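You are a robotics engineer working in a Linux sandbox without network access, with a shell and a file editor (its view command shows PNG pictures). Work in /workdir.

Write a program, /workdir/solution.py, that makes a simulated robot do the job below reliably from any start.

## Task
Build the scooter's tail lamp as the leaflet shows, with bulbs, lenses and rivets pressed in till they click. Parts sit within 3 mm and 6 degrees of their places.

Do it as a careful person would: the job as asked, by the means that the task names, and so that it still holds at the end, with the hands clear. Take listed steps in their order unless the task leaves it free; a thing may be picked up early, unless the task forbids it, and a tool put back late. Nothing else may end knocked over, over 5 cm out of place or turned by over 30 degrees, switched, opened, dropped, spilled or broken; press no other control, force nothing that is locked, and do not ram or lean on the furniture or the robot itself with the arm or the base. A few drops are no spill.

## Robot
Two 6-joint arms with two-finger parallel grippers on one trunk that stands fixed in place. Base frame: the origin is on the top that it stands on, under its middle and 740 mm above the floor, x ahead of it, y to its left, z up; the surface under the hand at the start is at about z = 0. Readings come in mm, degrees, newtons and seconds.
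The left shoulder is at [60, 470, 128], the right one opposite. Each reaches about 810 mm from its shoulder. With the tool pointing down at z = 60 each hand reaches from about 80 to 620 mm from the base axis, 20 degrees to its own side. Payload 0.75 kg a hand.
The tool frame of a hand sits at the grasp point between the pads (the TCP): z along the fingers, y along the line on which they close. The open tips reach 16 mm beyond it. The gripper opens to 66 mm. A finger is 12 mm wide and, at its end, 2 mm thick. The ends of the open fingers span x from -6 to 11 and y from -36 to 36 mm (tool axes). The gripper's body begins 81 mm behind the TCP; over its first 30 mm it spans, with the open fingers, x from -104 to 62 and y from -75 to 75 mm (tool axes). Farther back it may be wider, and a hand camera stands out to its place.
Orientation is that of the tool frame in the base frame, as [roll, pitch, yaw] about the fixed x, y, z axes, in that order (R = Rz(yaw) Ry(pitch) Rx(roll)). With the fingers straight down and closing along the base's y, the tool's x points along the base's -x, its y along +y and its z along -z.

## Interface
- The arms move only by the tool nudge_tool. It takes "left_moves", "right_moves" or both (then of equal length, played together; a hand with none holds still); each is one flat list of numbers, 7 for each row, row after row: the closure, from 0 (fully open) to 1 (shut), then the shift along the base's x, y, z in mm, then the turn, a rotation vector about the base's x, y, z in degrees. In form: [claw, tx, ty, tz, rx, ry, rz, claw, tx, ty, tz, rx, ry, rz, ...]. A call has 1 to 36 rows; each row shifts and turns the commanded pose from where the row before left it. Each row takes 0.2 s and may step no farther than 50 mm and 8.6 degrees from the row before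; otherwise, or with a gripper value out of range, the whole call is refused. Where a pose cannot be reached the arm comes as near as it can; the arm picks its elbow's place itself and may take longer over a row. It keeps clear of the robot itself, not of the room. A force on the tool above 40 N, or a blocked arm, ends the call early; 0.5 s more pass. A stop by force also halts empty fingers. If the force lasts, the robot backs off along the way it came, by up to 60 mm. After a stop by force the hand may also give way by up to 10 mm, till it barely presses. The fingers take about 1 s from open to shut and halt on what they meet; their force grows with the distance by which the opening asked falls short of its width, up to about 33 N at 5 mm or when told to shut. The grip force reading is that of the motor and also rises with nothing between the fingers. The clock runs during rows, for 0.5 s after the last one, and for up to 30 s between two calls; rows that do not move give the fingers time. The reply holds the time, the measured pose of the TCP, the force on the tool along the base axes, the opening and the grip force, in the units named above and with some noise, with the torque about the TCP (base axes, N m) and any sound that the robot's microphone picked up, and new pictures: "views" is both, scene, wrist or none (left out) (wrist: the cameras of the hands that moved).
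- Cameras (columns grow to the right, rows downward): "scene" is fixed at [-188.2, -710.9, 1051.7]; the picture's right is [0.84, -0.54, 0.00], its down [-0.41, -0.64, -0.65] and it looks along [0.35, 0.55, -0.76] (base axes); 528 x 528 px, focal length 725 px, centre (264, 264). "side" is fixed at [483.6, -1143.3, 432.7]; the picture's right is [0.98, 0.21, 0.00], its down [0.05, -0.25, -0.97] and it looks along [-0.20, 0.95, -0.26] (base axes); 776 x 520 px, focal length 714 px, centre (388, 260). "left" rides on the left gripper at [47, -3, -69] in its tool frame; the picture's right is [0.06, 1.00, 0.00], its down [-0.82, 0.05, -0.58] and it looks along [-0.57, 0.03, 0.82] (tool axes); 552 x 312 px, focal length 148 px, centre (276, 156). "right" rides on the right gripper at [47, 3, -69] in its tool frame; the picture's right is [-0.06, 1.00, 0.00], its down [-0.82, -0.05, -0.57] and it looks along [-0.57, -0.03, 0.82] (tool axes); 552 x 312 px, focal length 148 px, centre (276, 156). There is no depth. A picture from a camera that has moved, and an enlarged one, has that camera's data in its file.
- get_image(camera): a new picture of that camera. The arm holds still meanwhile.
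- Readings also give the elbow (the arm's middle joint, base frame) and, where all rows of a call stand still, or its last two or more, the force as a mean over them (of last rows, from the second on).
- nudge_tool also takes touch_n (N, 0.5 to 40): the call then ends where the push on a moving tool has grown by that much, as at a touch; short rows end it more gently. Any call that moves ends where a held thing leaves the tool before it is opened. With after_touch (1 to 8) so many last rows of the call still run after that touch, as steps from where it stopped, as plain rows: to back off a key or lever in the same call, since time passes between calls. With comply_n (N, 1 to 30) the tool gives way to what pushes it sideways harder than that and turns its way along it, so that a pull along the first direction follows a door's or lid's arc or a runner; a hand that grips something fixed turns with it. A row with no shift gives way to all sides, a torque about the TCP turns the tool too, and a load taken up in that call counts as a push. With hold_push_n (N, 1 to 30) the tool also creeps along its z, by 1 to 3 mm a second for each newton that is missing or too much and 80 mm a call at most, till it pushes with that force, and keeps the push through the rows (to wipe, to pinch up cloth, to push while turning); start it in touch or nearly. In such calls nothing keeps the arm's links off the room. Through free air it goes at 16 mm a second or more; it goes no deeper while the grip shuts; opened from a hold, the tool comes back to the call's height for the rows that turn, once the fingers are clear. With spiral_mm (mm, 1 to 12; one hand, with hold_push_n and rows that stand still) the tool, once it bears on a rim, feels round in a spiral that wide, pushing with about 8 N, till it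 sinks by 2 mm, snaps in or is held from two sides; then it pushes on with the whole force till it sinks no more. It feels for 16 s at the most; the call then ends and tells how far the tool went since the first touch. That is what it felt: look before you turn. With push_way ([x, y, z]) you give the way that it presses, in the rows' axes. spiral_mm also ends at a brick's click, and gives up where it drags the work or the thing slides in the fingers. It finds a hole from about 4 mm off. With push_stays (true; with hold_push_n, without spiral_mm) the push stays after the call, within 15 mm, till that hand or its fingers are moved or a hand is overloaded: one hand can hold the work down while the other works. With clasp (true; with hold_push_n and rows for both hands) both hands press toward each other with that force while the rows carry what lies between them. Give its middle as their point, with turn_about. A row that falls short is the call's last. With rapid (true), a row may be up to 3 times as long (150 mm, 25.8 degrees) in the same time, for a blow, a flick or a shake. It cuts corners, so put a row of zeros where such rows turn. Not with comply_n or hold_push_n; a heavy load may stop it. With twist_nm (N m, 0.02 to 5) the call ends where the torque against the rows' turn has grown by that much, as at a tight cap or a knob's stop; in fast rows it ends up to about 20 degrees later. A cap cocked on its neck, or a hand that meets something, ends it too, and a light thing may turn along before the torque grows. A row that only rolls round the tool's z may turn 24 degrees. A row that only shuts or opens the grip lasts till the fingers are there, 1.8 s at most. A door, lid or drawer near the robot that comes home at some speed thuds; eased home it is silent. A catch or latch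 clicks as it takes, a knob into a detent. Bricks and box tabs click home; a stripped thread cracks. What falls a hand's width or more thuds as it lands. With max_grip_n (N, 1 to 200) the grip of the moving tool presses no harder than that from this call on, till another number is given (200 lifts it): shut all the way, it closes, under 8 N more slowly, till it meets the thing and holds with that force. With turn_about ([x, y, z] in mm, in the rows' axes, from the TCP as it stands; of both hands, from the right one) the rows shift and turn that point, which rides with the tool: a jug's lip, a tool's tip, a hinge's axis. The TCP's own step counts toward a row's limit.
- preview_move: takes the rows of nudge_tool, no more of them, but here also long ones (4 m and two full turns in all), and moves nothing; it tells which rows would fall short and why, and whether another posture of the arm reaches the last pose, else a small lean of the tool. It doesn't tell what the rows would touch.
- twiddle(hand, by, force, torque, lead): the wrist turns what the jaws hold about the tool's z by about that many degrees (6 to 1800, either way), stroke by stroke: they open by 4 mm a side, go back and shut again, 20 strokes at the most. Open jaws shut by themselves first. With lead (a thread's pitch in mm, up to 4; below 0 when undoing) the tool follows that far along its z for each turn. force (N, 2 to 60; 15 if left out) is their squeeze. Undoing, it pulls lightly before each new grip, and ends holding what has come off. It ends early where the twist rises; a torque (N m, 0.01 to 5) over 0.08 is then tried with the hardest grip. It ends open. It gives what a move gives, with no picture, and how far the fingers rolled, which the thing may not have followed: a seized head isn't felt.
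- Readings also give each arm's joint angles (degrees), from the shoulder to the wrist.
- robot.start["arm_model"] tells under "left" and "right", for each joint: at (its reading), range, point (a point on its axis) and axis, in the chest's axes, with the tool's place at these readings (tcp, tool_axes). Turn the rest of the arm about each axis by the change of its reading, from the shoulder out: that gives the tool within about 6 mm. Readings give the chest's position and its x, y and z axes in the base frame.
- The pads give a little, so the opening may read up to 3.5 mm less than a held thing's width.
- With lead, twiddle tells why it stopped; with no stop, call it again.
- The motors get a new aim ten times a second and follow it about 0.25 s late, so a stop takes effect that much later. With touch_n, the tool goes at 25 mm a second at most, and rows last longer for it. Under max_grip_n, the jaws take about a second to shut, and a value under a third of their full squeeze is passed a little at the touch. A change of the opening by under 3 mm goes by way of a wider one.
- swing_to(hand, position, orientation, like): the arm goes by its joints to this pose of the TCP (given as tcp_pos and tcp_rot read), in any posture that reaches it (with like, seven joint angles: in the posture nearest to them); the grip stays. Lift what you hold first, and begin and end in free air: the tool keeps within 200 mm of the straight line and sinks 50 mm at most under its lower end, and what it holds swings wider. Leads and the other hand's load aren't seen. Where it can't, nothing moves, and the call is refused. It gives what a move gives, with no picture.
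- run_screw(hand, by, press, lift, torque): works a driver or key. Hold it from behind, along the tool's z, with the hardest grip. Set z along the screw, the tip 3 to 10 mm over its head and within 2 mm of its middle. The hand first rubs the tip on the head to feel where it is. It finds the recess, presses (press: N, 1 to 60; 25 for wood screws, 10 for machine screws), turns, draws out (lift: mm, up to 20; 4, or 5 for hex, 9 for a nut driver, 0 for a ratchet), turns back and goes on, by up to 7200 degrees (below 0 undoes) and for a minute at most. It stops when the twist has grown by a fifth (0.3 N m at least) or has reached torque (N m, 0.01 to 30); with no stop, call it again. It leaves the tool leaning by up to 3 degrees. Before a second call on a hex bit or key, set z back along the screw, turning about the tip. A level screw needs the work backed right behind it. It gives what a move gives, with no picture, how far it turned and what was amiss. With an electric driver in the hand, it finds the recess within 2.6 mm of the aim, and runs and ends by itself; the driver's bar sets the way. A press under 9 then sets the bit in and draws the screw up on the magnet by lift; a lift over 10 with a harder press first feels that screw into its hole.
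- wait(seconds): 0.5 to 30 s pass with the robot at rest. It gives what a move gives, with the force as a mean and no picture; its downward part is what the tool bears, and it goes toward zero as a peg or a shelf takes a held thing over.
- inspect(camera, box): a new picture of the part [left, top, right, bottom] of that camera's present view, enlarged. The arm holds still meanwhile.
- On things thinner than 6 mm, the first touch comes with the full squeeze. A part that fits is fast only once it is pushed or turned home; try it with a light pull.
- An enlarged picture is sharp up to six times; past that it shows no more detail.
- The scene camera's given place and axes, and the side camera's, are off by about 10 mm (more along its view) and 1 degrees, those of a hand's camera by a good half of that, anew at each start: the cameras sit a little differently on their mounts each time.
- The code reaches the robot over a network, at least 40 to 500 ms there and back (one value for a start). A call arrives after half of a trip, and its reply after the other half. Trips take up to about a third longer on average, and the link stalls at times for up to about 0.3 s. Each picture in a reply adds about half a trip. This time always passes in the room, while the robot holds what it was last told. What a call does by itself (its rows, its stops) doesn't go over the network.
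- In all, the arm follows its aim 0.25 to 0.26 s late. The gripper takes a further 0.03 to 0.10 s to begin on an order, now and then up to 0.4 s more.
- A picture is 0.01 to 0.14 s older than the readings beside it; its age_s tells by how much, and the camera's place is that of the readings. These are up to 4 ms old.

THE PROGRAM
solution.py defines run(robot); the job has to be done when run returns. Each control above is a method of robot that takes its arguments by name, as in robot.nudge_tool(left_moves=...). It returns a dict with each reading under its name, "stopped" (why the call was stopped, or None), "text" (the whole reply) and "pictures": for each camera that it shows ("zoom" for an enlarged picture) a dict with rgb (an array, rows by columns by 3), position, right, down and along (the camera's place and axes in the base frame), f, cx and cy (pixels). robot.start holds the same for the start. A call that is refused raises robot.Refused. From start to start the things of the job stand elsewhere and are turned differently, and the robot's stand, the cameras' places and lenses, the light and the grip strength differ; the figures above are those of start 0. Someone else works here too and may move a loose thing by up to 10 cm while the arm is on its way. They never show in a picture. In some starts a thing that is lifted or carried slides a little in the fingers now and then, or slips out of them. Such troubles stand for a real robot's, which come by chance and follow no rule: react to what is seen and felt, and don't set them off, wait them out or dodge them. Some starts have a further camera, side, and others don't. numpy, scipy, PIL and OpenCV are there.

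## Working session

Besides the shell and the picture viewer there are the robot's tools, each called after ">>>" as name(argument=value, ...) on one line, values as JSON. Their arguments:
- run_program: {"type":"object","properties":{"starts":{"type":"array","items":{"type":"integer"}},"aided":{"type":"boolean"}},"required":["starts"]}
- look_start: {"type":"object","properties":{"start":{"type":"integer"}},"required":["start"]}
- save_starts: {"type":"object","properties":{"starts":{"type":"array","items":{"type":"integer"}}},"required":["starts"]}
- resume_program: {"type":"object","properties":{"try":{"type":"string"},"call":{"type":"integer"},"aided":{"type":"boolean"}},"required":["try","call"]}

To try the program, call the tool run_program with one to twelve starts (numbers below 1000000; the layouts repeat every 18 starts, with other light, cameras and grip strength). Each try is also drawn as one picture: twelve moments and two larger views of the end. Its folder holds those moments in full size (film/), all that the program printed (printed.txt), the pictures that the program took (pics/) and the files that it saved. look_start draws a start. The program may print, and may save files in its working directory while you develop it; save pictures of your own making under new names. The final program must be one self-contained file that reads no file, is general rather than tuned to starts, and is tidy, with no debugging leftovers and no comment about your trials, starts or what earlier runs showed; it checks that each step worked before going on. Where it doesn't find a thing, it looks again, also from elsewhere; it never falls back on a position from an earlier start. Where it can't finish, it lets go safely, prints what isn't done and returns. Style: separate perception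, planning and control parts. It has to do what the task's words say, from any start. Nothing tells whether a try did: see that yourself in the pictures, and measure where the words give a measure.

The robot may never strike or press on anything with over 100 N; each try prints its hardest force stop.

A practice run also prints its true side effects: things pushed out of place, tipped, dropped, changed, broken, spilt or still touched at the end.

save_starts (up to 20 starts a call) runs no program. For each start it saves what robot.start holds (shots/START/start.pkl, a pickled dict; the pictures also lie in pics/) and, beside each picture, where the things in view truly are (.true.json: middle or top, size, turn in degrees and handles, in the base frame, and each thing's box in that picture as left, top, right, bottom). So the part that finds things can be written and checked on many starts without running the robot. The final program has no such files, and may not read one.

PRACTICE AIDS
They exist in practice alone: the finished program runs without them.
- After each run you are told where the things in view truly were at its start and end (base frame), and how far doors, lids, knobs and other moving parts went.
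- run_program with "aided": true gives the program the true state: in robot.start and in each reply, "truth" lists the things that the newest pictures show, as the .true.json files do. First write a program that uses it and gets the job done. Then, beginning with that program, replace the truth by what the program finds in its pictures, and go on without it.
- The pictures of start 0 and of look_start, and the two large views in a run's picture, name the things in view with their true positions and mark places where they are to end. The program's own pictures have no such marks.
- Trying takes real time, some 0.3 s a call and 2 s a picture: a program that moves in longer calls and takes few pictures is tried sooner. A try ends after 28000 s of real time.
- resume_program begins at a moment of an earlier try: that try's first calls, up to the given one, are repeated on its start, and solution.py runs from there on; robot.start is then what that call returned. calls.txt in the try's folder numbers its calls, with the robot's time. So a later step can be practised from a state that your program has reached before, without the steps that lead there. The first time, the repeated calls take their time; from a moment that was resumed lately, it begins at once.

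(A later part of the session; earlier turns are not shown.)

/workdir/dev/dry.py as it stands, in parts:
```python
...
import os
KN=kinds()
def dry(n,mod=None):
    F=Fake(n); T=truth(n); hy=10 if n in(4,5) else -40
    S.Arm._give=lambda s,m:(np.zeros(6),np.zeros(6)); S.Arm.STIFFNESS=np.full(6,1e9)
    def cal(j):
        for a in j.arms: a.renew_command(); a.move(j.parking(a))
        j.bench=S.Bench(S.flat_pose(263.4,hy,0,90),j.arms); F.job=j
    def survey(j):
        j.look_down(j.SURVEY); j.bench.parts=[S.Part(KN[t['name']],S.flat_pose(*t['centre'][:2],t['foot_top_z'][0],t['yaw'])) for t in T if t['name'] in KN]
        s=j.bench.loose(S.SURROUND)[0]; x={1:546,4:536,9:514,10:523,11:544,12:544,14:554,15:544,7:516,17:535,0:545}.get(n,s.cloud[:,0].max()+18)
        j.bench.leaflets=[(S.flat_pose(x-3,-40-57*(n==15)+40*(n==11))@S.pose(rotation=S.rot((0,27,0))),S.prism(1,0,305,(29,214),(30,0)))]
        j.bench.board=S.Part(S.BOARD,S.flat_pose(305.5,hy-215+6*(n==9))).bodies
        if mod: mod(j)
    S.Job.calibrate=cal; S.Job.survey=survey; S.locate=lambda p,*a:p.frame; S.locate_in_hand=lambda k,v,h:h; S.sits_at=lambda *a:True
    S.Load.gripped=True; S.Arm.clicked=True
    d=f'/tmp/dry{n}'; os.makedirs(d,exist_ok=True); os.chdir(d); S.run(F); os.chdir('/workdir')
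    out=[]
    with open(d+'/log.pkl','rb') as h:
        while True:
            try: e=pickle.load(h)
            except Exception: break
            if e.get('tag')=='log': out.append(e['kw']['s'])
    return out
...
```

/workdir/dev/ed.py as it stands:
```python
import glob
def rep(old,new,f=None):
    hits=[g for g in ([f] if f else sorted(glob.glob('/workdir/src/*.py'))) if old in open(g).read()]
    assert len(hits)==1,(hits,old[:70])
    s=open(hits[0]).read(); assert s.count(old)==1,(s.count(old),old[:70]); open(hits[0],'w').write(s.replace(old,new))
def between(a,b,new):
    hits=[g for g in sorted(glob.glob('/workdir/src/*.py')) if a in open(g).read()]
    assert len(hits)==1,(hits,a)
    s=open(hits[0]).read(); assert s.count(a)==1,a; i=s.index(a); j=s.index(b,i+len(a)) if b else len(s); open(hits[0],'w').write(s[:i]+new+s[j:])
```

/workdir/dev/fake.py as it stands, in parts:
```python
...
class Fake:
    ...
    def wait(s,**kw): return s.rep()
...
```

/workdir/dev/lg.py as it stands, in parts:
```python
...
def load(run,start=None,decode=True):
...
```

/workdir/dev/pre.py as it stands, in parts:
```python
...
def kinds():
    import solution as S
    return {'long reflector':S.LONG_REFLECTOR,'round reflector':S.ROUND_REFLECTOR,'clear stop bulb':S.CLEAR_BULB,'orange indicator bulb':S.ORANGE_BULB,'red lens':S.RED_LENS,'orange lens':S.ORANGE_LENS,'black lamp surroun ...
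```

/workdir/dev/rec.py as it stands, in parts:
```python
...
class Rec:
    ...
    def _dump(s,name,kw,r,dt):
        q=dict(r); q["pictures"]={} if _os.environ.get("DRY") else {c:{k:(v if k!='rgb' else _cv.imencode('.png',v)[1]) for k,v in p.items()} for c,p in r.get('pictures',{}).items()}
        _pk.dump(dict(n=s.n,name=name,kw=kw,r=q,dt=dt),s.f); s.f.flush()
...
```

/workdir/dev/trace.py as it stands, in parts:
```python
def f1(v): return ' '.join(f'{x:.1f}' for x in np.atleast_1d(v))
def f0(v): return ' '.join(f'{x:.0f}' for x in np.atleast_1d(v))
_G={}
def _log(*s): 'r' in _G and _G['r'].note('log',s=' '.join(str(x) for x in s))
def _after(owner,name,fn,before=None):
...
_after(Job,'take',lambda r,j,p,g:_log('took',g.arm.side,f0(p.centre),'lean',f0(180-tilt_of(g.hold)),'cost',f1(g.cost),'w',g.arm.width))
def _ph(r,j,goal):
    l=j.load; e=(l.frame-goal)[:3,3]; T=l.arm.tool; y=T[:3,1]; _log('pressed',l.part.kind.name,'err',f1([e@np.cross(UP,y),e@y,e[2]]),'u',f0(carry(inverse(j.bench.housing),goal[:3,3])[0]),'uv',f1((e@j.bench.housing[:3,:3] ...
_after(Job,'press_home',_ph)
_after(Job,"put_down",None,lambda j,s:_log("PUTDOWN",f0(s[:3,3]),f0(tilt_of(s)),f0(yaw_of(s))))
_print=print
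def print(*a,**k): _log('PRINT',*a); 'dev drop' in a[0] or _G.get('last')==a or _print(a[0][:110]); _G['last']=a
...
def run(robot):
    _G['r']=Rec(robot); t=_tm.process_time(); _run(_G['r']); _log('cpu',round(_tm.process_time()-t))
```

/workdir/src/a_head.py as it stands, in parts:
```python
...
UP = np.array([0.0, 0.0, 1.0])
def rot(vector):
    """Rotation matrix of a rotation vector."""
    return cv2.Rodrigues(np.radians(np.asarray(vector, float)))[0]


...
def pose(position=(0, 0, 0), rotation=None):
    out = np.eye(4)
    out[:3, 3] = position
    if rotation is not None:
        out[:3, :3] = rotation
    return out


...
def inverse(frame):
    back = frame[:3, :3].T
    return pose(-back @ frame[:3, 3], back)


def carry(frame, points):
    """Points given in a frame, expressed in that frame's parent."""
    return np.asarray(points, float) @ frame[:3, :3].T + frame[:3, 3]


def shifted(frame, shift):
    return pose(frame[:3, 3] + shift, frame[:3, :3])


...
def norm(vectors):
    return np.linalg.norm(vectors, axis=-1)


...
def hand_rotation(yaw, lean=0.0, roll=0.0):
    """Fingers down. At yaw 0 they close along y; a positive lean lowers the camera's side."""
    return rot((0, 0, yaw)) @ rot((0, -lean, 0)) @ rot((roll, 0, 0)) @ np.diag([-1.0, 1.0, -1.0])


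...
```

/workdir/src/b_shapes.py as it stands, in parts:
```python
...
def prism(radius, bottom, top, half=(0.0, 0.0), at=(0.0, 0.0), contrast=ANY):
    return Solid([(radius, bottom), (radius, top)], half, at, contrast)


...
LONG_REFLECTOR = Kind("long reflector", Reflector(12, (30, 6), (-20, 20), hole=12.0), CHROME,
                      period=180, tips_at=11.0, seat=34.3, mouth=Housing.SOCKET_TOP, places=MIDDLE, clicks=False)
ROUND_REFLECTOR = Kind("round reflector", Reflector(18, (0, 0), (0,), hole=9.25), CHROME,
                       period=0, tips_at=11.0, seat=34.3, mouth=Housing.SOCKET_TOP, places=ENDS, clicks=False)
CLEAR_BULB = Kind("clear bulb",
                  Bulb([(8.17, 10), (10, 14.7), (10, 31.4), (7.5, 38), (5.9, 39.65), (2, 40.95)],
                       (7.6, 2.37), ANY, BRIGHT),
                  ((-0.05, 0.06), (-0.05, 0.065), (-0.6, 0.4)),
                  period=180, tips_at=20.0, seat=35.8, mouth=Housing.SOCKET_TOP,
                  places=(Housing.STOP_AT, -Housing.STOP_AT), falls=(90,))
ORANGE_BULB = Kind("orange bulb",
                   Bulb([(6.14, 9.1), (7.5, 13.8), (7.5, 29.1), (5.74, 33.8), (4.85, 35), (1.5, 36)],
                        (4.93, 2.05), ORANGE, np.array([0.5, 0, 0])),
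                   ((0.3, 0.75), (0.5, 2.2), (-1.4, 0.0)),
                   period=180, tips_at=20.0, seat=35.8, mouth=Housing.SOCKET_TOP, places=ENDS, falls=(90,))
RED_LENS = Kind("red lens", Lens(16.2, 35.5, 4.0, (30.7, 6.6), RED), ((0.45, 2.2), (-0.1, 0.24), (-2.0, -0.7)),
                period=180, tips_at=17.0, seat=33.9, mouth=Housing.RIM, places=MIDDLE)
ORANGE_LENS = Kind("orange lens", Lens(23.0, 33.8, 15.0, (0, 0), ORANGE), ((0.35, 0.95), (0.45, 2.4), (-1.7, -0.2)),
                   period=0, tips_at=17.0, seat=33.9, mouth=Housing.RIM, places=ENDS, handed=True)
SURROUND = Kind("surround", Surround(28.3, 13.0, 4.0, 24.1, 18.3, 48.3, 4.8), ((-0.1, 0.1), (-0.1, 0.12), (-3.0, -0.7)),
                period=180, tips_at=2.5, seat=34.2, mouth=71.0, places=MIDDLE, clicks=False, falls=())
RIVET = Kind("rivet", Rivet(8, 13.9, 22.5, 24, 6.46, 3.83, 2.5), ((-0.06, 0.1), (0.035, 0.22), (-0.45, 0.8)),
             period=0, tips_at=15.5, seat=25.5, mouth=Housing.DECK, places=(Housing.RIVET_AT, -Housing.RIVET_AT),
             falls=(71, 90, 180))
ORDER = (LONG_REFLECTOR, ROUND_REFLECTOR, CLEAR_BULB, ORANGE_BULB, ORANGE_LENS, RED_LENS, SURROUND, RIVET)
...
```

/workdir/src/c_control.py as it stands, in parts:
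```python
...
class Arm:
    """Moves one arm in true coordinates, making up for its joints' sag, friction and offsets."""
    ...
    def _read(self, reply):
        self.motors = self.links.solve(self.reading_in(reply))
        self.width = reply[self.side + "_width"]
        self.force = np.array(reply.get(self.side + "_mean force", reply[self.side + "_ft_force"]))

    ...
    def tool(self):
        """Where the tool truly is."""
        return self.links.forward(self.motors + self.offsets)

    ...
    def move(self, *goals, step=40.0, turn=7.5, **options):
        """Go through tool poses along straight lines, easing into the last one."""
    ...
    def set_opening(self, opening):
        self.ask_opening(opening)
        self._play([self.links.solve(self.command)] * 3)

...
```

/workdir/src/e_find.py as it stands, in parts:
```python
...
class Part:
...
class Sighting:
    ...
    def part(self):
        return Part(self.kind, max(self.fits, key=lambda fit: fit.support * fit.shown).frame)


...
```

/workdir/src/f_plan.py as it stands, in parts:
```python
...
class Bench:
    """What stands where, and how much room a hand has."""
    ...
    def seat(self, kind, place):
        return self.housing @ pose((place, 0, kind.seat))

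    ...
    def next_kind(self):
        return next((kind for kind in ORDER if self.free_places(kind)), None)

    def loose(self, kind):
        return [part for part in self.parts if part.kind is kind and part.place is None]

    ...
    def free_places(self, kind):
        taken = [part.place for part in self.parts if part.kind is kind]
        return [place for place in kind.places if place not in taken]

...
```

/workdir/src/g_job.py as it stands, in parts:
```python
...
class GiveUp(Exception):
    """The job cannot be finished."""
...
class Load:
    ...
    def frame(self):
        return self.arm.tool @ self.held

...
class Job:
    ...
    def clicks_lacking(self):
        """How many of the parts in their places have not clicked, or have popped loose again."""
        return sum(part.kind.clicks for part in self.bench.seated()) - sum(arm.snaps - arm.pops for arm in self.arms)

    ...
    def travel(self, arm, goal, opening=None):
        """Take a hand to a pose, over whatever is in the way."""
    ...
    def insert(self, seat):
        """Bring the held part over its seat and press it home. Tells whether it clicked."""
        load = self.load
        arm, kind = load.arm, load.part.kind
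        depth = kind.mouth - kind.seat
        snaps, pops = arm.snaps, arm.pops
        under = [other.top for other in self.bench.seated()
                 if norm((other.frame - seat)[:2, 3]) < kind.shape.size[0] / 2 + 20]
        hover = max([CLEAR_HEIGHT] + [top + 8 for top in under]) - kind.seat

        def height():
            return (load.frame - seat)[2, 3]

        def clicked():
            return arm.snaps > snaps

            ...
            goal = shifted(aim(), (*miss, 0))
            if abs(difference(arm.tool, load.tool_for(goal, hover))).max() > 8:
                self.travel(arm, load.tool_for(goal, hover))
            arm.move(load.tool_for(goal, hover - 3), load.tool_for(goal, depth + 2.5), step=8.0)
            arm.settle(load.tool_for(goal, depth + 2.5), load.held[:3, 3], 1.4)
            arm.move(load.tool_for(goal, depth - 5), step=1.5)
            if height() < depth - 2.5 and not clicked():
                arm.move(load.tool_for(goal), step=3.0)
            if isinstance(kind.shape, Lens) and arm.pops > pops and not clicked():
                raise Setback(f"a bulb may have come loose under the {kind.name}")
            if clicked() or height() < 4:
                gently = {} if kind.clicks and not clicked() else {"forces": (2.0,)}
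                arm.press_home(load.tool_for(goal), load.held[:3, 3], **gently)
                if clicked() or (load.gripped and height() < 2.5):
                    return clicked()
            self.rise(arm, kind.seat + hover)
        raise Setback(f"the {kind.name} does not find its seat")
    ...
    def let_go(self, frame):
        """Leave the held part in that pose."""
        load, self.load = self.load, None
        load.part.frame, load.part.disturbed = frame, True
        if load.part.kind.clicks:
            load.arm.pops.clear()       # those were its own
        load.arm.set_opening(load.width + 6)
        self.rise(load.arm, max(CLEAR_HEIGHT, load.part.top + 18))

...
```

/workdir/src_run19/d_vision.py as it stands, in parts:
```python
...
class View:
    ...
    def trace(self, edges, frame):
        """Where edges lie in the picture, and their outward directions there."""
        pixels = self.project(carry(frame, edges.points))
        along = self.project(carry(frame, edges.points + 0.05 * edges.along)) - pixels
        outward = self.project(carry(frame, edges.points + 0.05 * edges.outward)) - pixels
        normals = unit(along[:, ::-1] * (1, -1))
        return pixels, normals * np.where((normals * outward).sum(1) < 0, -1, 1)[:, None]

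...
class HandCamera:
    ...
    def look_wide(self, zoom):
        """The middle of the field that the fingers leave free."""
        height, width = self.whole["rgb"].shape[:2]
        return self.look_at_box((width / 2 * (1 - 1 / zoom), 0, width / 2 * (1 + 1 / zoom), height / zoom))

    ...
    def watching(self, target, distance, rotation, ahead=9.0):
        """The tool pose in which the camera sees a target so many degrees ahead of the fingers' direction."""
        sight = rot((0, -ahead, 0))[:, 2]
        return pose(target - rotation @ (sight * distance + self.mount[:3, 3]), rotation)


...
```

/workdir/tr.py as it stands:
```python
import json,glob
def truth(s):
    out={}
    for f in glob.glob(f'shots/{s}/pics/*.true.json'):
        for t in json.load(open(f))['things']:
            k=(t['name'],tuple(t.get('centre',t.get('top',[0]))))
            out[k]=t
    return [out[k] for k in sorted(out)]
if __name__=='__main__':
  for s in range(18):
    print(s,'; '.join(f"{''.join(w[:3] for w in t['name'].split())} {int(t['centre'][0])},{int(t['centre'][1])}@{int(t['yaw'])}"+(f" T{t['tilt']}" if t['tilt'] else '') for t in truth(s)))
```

```bash
cd /workdir && cat > /tmp/e.py <<'E'
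from ed import *
rep('''        if load.part.kind.clicks:
            load.arm.pops.clear()       # those were its own
''','')
f='/workdir/dev/trace.py'
s=open(f).read(); i=s.index('def _ph('); j=s.index('_after(Job,"put_down"')
s=s[:i]+'''def _ph(r,a,goal,point,**k):
    j=_G['job']; e=carry(a.tool,point)-carry(goal,point); y=a.tool[:3,1]; _log('pressed',j.load.part.kind.name if j.load else 'BYTIP','err',f1([e@np.cross(UP,y),e@y,e[2]]),'u',f0(carry(inverse(j.bench.housing),carry(goal,point))[0]),a.side,'snaps',sum(x.snaps for x in j.arms),'pops',sum(x.pops for x in j.arms))
_after(Arm,'press_home',_ph)
_after(Job,'__init__',lambda r,j,rb:_G.__setitem__('job',j))
_after(Job,'push',None,lambda j,p:print('PUSH '+p.kind.name+' '+f0(p.place)))
'''+s[j:]
s=s.replace("_log('cpu',round(_tm.process_time()-t))","_log('cpu',round(_tm.process_time()-t)); j=_G['job']; _print('snaps',sum(x.snaps for x in j.arms),'pops',sum(x.pops for x in j.arms))")
open(f,'w').write(s)
rep('S.Arm.clicked=True','ph=S.Arm.press; S.Arm.press=lambda a,g,p,*f:(setattr(a,"snaps",a.snaps+(f[-1]==5)),PH(a,g,p,*f))','/workdir/dev/dry.py')
rep('KN=kinds()','KN=kinds(); PH=S.Arm.press','/workdir/dev/dry.py')
E
./py /tmp/e.py; cat > dev/res.py <<'E'
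"""usage: res.py run start call > dev/resume.py : restores the job's state at that call (parts as in the next state note, or all home)"""
from rp import *
import base64, zlib
L=load(sys.argv[1],sys.argv[2],False); N=int(sys.argv[3])
st=dict(L[0]['r']); st['pictures']={k:{a:b for a,b in p.items() if a!='rgb'} for k,p in st['pictures'].items()}
cmd={};claw={};work=None
for e in L:
    if e['n']>N: break
    kw=e['kw']
    if e.get('tag')=='state': state=kw
    if e['name']=='swing_to': cmd[kw['hand']]=S.pose(kw['position'],S.Rotation.from_euler('xyz',kw['orientation'],degrees=True).as_matrix())
    if e['name']=='nudge_tool':
        for k in cmd:
            for row in np.reshape(kw.get(k+'_moves',[]),(-1,7)): cmd[k]=S.pose(cmd[k][:3,3]+row[1:4],S.rot(row[4:])@cmd[k][:3,:3]); claw[k]=row[0]; work=k
print('_STATE=',base64.b64encode(zlib.compress(pickle.dumps((st,cmd,claw,state,work)))))
print('''
def _restore():
    import base64,zlib
    st,cmd,claw,state,work=_pk.loads(zlib.decompress(base64.b64decode(_STATE)))
    for p in st['pictures'].values(): p['rgb']=np.zeros((int(2*p['cy']),int(2*p['cx']),3),np.uint8)
    init=Job.__init__
    def new(j,robot):
        robot.start=st; robot._dump('start',{},st,0); init(j,robot); r=robot.wait(seconds=.5); B={k.name:k for k in ORDER}
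        for a,s in zip(j.arms,state['arms']):
            a.offsets=s[0]; a._read(r); a.command=cmd[a.side]; a.command_known=True; a.claw=float(claw[a.side])
            if a.side==work: j.working=a
        for c,s in zip(j.cameras.values(),state['cams']): c.mount,c.given_mount,c.given_shift,c.greys=s
        j.bench=b=Bench(state['housing'],j.arms); b.parts=[Part(B[k],f,pl,pl is not None and B[k].clicks) for k,f,pl in state['parts']]
        b.leaflets=[(f,prism(1,0,305,(29,h),(30,0))) for f,h in state['leaf']]
        _fix(j,b)
    Job.__init__=new; Job.calibrate=Job.survey=lambda j:None
_restore()
''')
E
./build final; ./py dev/res.py 21 81 253 > dev/resume.py; cat >> dev/resume.py <<'E'
def _fix(j,b):
    p=b.loose(RED_LENS)[0]; p.place=0.0; p.clicked=True; j.arms[0].snaps=7; j.arms[1].pops=1
E
./build; DRY=1 ./py dev/dry.py 0; ./build dev/resume.py; grep -n "^25[0-4] " runs/021_start81/calls.txt
```

```text
The tail lamp is built.
snaps 9 pops 0
0 ['l10:9.1', 'l10:4.7', 'r0:7.7', 'r10:8.0', 'r10:8.4', 'l10:7.9', 'r0:8.6', 'l20:4.3', 'l20:4.4', 'l10:3.6', 'r10:7.6', 'r10:7.3', 'r10:9.0', 'cpu 24']
250:250 565.4 s nudge_tool
251:251 567.1 s nudge_tool
252:252 569.9 s nudge_tool
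253:253 570.2 s inspect
254:254 575.3 s nudge_tool
```

>>> resume_program(try="021_start81", call=253)

```text
start 81: the program ran to its end; ended at 706 s after 59 calls; force stops 0; side effects: none; picture: runs/022_start81/film.png
truly, at the start (base frame, mm): long reflector middle [160.0, -327.0, 10.0], turned -4.0 degrees; round reflector middle [381.0, -154.0, 10.0], turned -21.0 degrees; round reflector middle [146.0, 29.0, 10.0], turned -158.0 degrees; black lamp surround middle [465.0, -40.0, 7.0], turned -90.0 degrees; clear stop bulb middle [306.0, -3.0, 21.0], turned -89.0 degrees; clear stop bulb middle [188.0, -145.0, 21.0], turned -152.0 degrees; orange indicator bulb middle [435.0, -279.0, 19.0], turned 65.0 degrees; orange indicator bulb middle [278.0, -235.0, 27.0], turned 143.0 degrees; red lens middle [321.0, 81.0, 24.0], turned 137.0 degrees; orange lens middle [302.0, 277.0, 24.0], turned 146.0 degrees; orange lens middle [458.0, 155.0, 24.0], turned -138.0 degrees; push rivet middle [384.0, -71.0, 12.0], turned 134.0 degrees; push rivet middle [447.0, -226.0, 12.0], turned 15.0 degrees; large lapped valve middle [274.0, -405.0, 40.0], turned -90.0 degrees; bulb board middle [304.0, -249.0, 10.0], turned -91.0 degrees; small lapped valve middle [274.0, -465.0, 40.0], turned -90.0 degrees
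truly, at the end (base frame, mm): long reflector middle [263.0, -40.0, 44.0], turned -90.0 degrees; round reflector middle [263.0, -115.0, 44.0], turned -6.0 degrees; round reflector middle [263.0, 36.0, 44.0], turned -114.0 degrees; black lamp surround middle [263.0, -40.0, 41.0], turned -90.0 degrees; clear stop bulb middle [263.0, -60.0, 57.0], turned -90.0 degrees; clear stop bulb middle [263.0, -20.0, 57.0], turned -90.0 degrees; orange indicator bulb middle [263.0, 36.0, 55.0], turned 90.0 degrees; orange indicator bulb middle [263.0, -116.0, 55.0], turned 90.0 degrees; red lens middle [263.0, -40.0, 58.0], turned 90.0 degrees; orange lens middle [263.0, 36.0, 58.0], turned 102.0 degrees; orange lens middle [263.0, -116.0, 58.0], turned -168.0 degrees; push rivet middle [263.0, 77.0, 37.0], turned 103.0 degrees; push rivet middle [263.0, -157.0, 37.0], turned 76.0 degrees; large lapped valve middle [274.0, -405.0, 40.0], turned -90.0 degrees; small lapped valve middle [274.0, -465.0, 40.0], turned -90.0 degrees; piston box middle [275.0, 460.0, 25.0], turned -86.0 degrees
truly, parts that move: brown carton back top flap turns from 90 (shut) to 0 (open) degrees: 0 at the start, 0 to 0 on the way, 0 at the end
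PUSH red lens 0
PUSH orange lens 76
The tail lamp is built.
snaps 10 pops 1
```

```bash
cd /workdir && ./build final; ./py dev/rp.py 22 81 1 22 | cut -c1-140; ./py dev/res.py 21 82 304 > dev/resume.py; cat >> dev/resume.py <<'E'
def _fix(j,b):
    p=b.loose(RIVET)[0]; p.place=117.0; p.frame=b.seat(RIVET,117.); p.clicked=True; j.arms[0].snaps=10; j.arms[1].pops=2
E
./build dev/resume.py
```

```text
Traceback (most recent call last):
  File "/workdir/dev/rp.py", line 34, in <module>
    a=sys.argv; calls(load(a[1],a[2],False),int(a[3]),int(a[4]))
                ~~~~~^^^^^^^^^^^^^^^^^^^^^^^^^^^^^^^^^^^^^^^^^^^
  File "/workdir/dev/rp.py", line 26, in calls
    j=job_at(L,lo)
  File "/workdir/dev/rp.py", line 19, in job_at
    r=Stub(); r.start=L[0]['r']; j=Job(r); sts=[e for e in L if e.get('tag')=='state']; st=([e for e in sts if e['n']<=n] or sts[:1])[-1]['kw']
                                   ~~~^^^
  File "/workdir/solution.py", line 1671, in __init__
    self.cameras = {arm: HandCamera(robot, arm) for arm in self.arms}
                         ~~~~~~~~~~^^^^^^^^^^^^
  File "/workdir/solution.py", line 880, in __init__
    self.whole = robot.start["pictures"][arm.side]
                 ~~~~~~~~~~~~~~~~~~~~~~~^^^^^^^^^^
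KeyError: 'left'
```

>>> resume_program(try="021_start82", call=304)

```text
start 82: the program ran to its end; ended at 657 s after 15 calls; force stops 0; side effects: none; picture: runs/023_start82/film.png
truly, at the start (base frame, mm): long reflector middle [377.0, 149.0, 10.0], turned 12.0 degrees; round reflector middle [225.0, 72.0, 10.0], turned -17.0 degrees; round reflector middle [455.0, 218.0, 10.0], turned -99.0 degrees; black lamp surround middle [463.0, -83.0, 7.0], turned -92.0 degrees; clear stop bulb middle [137.0, -124.0, 21.0], turned 36.0 degrees; clear stop bulb middle [173.0, -280.0, 21.0], turned 177.0 degrees; orange indicator bulb middle [52.0, -76.0, 19.0], turned 142.0 degrees; orange indicator bulb middle [350.0, -27.0, 19.0], turned 139.0 degrees; red lens middle [282.0, 264.0, 24.0], turned -137.0 degrees; orange lens middle [123.0, 80.0, 24.0], turned 156.0 degrees; orange lens middle [305.0, 69.0, 24.0], turned 11.0 degrees; push rivet middle [438.0, -300.0, 12.0], turned 140.0 degrees; push rivet middle [359.0, -81.0, 12.0], turned -48.0 degrees; bulb board middle [303.0, -255.0, 10.0], turned -90.0 degrees; large lapped valve middle [274.0, -405.0, 40.0], turned -90.0 degrees; tail lamp leaflet middle [618.0, -115.0, 133.0], turned -89.0 degrees
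truly, at the end (base frame, mm): long reflector middle [263.0, -41.0, 44.0], turned -90.0 degrees; round reflector middle [263.0, -117.0, 44.0], turned -67.0 degrees; round reflector middle [264.0, 36.0, 44.0], turned -145.0 degrees; black lamp surround middle [263.0, -40.0, 41.0], turned -90.0 degrees; clear stop bulb middle [263.0, -60.0, 57.0], turned 90.0 degrees; clear stop bulb middle [263.0, -20.0, 57.0], turned -90.0 degrees; orange indicator bulb middle [263.0, -116.0, 55.0], turned 90.0 degrees; orange indicator bulb middle [263.0, 36.0, 55.0], turned 89.0 degrees; red lens middle [263.0, -40.0, 58.0], turned 90.0 degrees; orange lens middle [263.0, 36.0, 58.0], turned 171.0 degrees; orange lens middle [263.0, -116.0, 58.0], turned 86.0 degrees; push rivet middle [263.0, -157.0, 37.0], turned -160.0 degrees; push rivet middle [263.0, 77.0, 37.0], turned -61.0 degrees; large lapped valve middle [274.0, -405.0, 40.0], turned -90.0 degrees; small lapped valve middle [274.0, -465.0, 40.0], turned -90.0 degrees; piston box middle [275.0, 460.0, 25.0], turned -86.0 degrees
truly, parts that move: brown carton right top flap turns from 90 (shut) to 0 (open) degrees: -0 at the start, -0 to -0 on the way, -0 at the end
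PUSH rivet 117
The tail lamp is built.
snaps 11 pops 2
```

```bash
cd /workdir && ls shots | head -30; ls shots/0 shots/0/pics start0/pics; ./py - <<'E'
import json,glob
d=json.load(open(glob.glob('shots/0/pics/*scene.true.json')[0]))
print(type(d), d.keys() if isinstance(d,dict) else len(d))
T=d if isinstance(d,list) else d[[k for k in d if isinstance(d[k],list)][0]]
for t in T:
    if any(w in t['name'] for w in('lens','reflector','rivet','bulb','lamp')): print(t)
E
```

```text
0
1
10
11
12
13
14
15
16
17
2
3
4
5
6
7
8
9
shots/0:
pics
start.pkl

shots/0/pics:
000_left.json
000_left.png
000_left.true.json
000_right.json
000_right.png
000_right.true.json
000_scene.json
000_scene.png
000_scene.true.json
000_side.json
000_side.png
000_side.true.json

start0/pics:
000_left.json
000_left.png
000_right.json
000_right.png
000_scene.json
000_scene.png
000_side.json
000_side.png
<class 'dict'> dict_keys(['time_s', 'things'])
{'name': 'long reflector', 'centre': [185.0, -54.0, 10.0], 'size': [84.0, 36.0, 20.0], 'yaw': 137.0, 'tilt': 0, 'foot_top_z': [0.0, 20.0], 'box': [208, 306, 257, 333]}
{'name': 'round reflector', 'centre': [95.0, 58.0, 10.0], 'size': [36.0, 36.0, 20.0], 'yaw': 16.0, 'tilt': 0, 'foot_top_z': [0.0, 20.0], 'box': [146, 288, 168, 310]}
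{'name': 'round reflector', 'centre': [388.0, 143.0, 10.0], 'size': [36.0, 36.0, 20.0], 'yaw': -45.0, 'tilt': 0, 'foot_top_z': [0.0, 20.0], 'box': [259, 198, 277, 217]}
{'name': 'black lamp surround', 'centre': [462.0, -99.0, 7.0], 'size': [261.0, 57.0, 14.0], 'yaw': -86.0, 'tilt': 0, 'foot_top_z': [0.0, 14.0], 'box': [322, 229, 399, 293]}
{'name': 'clear stop bulb', 'centre': [129.0, -155.0, 21.0], 'size': [20.0, 20.0, 41.0], 'yaw': -7.0, 'tilt': 0, 'foot_top_z': [0.0, 41.0], 'box': [229, 363, 241, 382]}
{'name': 'clear stop bulb', 'centre': [332.0, -98.0, 21.0], 'size': [20.0, 20.0, 41.0], 'yaw': 94.0, 'tilt': 0, 'foot_top_z': [0.0, 41.0], 'box': [310, 288, 322, 306]}
{'name': 'orange indicator bulb', 'centre': [236.0, 104.0, 19.0], 'size': [15.0, 15.0, 37.0], 'yaw': -123.0, 'tilt': 0, 'foot_top_z': [0.0, 37.0], 'box': [208, 240, 216, 256]}
{'name': 'orange indicator bulb', 'centre': [146.0, -280.0, 19.0], 'size': [15.0, 15.0, 37.0], 'yaw': -5.0, 'tilt': 0, 'foot_top_z': [0.0, 37.0], 'box': [282, 418, 291, 434]}
{'name': 'red lens', 'centre': [266.0, 278.0, 24.0], 'size': [94.0, 46.0, 48.0], 'yaw': -140.0, 'tilt': 0, 'foot_top_z': [0.0, 49.0], 'box': [164, 164, 198, 212]}
{'name': 'orange lens', 'centre': [324.0, 57.0, 24.0], 'size': [46.0, 46.0, 48.0], 'yaw': 53.0, 'tilt': 0, 'foot_top_z': [0.0, 49.0], 'box': [252, 228, 277, 260]}
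{'name': 'orange lens', 'centre': [434.0, 224.0, 24.0], 'size': [46.0, 46.0, 48.0], 'yaw': -140.0, 'tilt': 0, 'foot_top_z': [0.0, 49.0], 'box': [254, 163, 276, 187]}
{'name': 'push rivet', 'centre': [389.0, -112.0, 12.0], 'size': [16.0, 16.0, 24.0], 'yaw': -4.0, 'tilt': 0, 'foot_top_z': [0.0, 24.0], 'box': [341, 284, 351, 296]}
{'name': 'push rivet', 'centre': [450.0, -298.0, 12.0], 'size': [16.0, 16.0, 24.0], 'yaw': -175.0, 'tilt': 0, 'foot_top_z': [0.0, 24.0], 'box': [437, 341, 447, 353]}
{'name': 'bulb board', 'centre': [303.0, -255.0, 10.0], 'size': [96.0, 157.0, 19.0], 'yaw': -90.0, 'tilt': 0, 'foot_top_z': [0.0, 19.0], 'box': [301, 365, 326, 406]}
```

View /workdir/runs/021_start83/film.png

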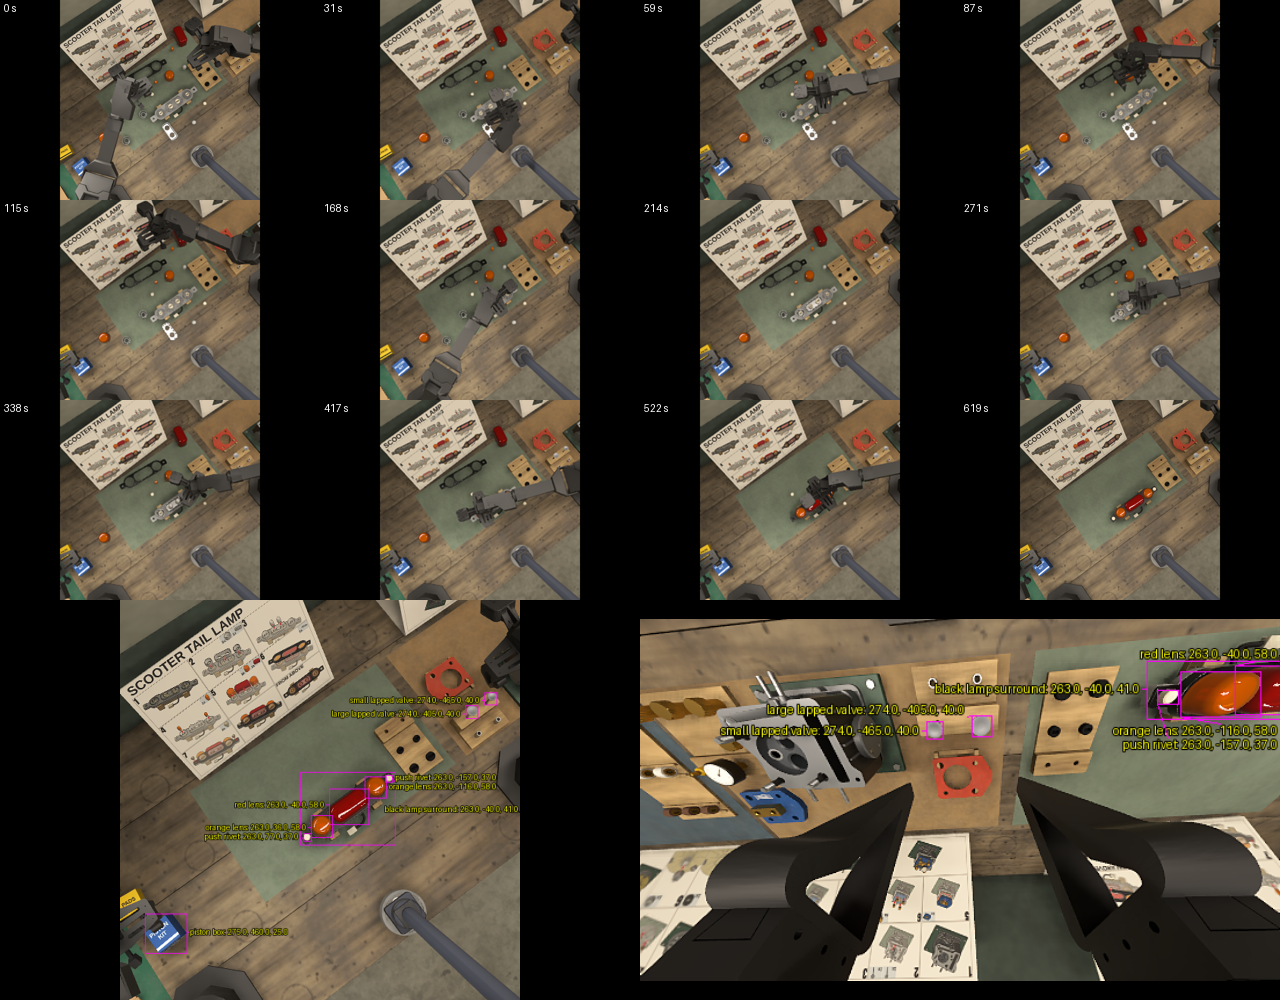

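```bash
cd /workdir && cat > /tmp/e.py <<'E'
from ed import *
rep("isinstance(kind.shape, Lens) and arm.pops > pops and not clicked()","isinstance(kind.shape, Lens) and self.clicks_lacking() > 0")
rep("snaps, pops = arm.snaps, arm.pops","snaps = arm.snaps")
E
./py /tmp/e.py; rm -rf /tmp/mode*; cat > dev/drop2.py <<'E'
# dev only: let parts fall over the housing and take pictures of how they land
_MODES=[(CLEAR_BULB,ORANGE_BULB),(ORANGE_LENS,RED_LENS),(LONG_REFLECTOR,ROUND_REFLECTOR),(CLEAR_BULB,ORANGE_BULB),(ORANGE_LENS,RED_LENS),(LONG_REFLECTOR,ROUND_REFLECTOR),(CLEAR_BULB,ORANGE_BULB),(SURROUND,)]
for _M in range(8):
    try: _os.mkdir(f'/tmp/mode{_M}'); break
    except FileExistsError: pass
_rng=np.random.default_rng(_M)
_lih=Job.look_in_hand
def _drop(j):
    l=j.load; k=l.part.kind; _lih(j)
    if k not in _MODES[_M]: return
    a=l.arm; place=min(j.bench.free_places(k),key=lambda u:norm((j.bench.seat(k,u)-l.frame)[:2,3]))
    a.move(shifted(a.tool,np.r_[_rng.normal(0,(1,1,1,9,9,9,4,4)[_M],2),0]))
    _log('DROP',k.name,f0(l.frame[:3,3])); a.set_opening(l.width+12); a.set_opening(l.width+12); j.load=None; a.move(shifted(a.tool,70*UP))
    cam=j.cameras[a]; spot=np.r_[j.bench.seat(k,place)[:2,3],50]
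    for d,lean,roll in ((220,-6,0),(200,22,0),(200,-6,-28*a.sign)):
        j.travel(a,cam.watching(spot,d,hand_rotation(0,lean,roll),6),66); cam.look_wide(2.5)
    l.part.place=place; l.part.frame=j.bench.seat(k,place); a.snaps+=max(0,j.clicks_lacking())
    if j.bench.next_kind() not in _MODES[_M]: raise GiveUp('dev end %d'%_M)
    raise _Next()
class _Next(Exception): pass
Job.look_in_hand=_drop
_fo=Job.fit_one
def _fit(j,k):
    try: _fo(j,k)
    except _Next: pass
Job.fit_one=_fit
E
./build dev/drop2.py
```

```text
(no output)
```

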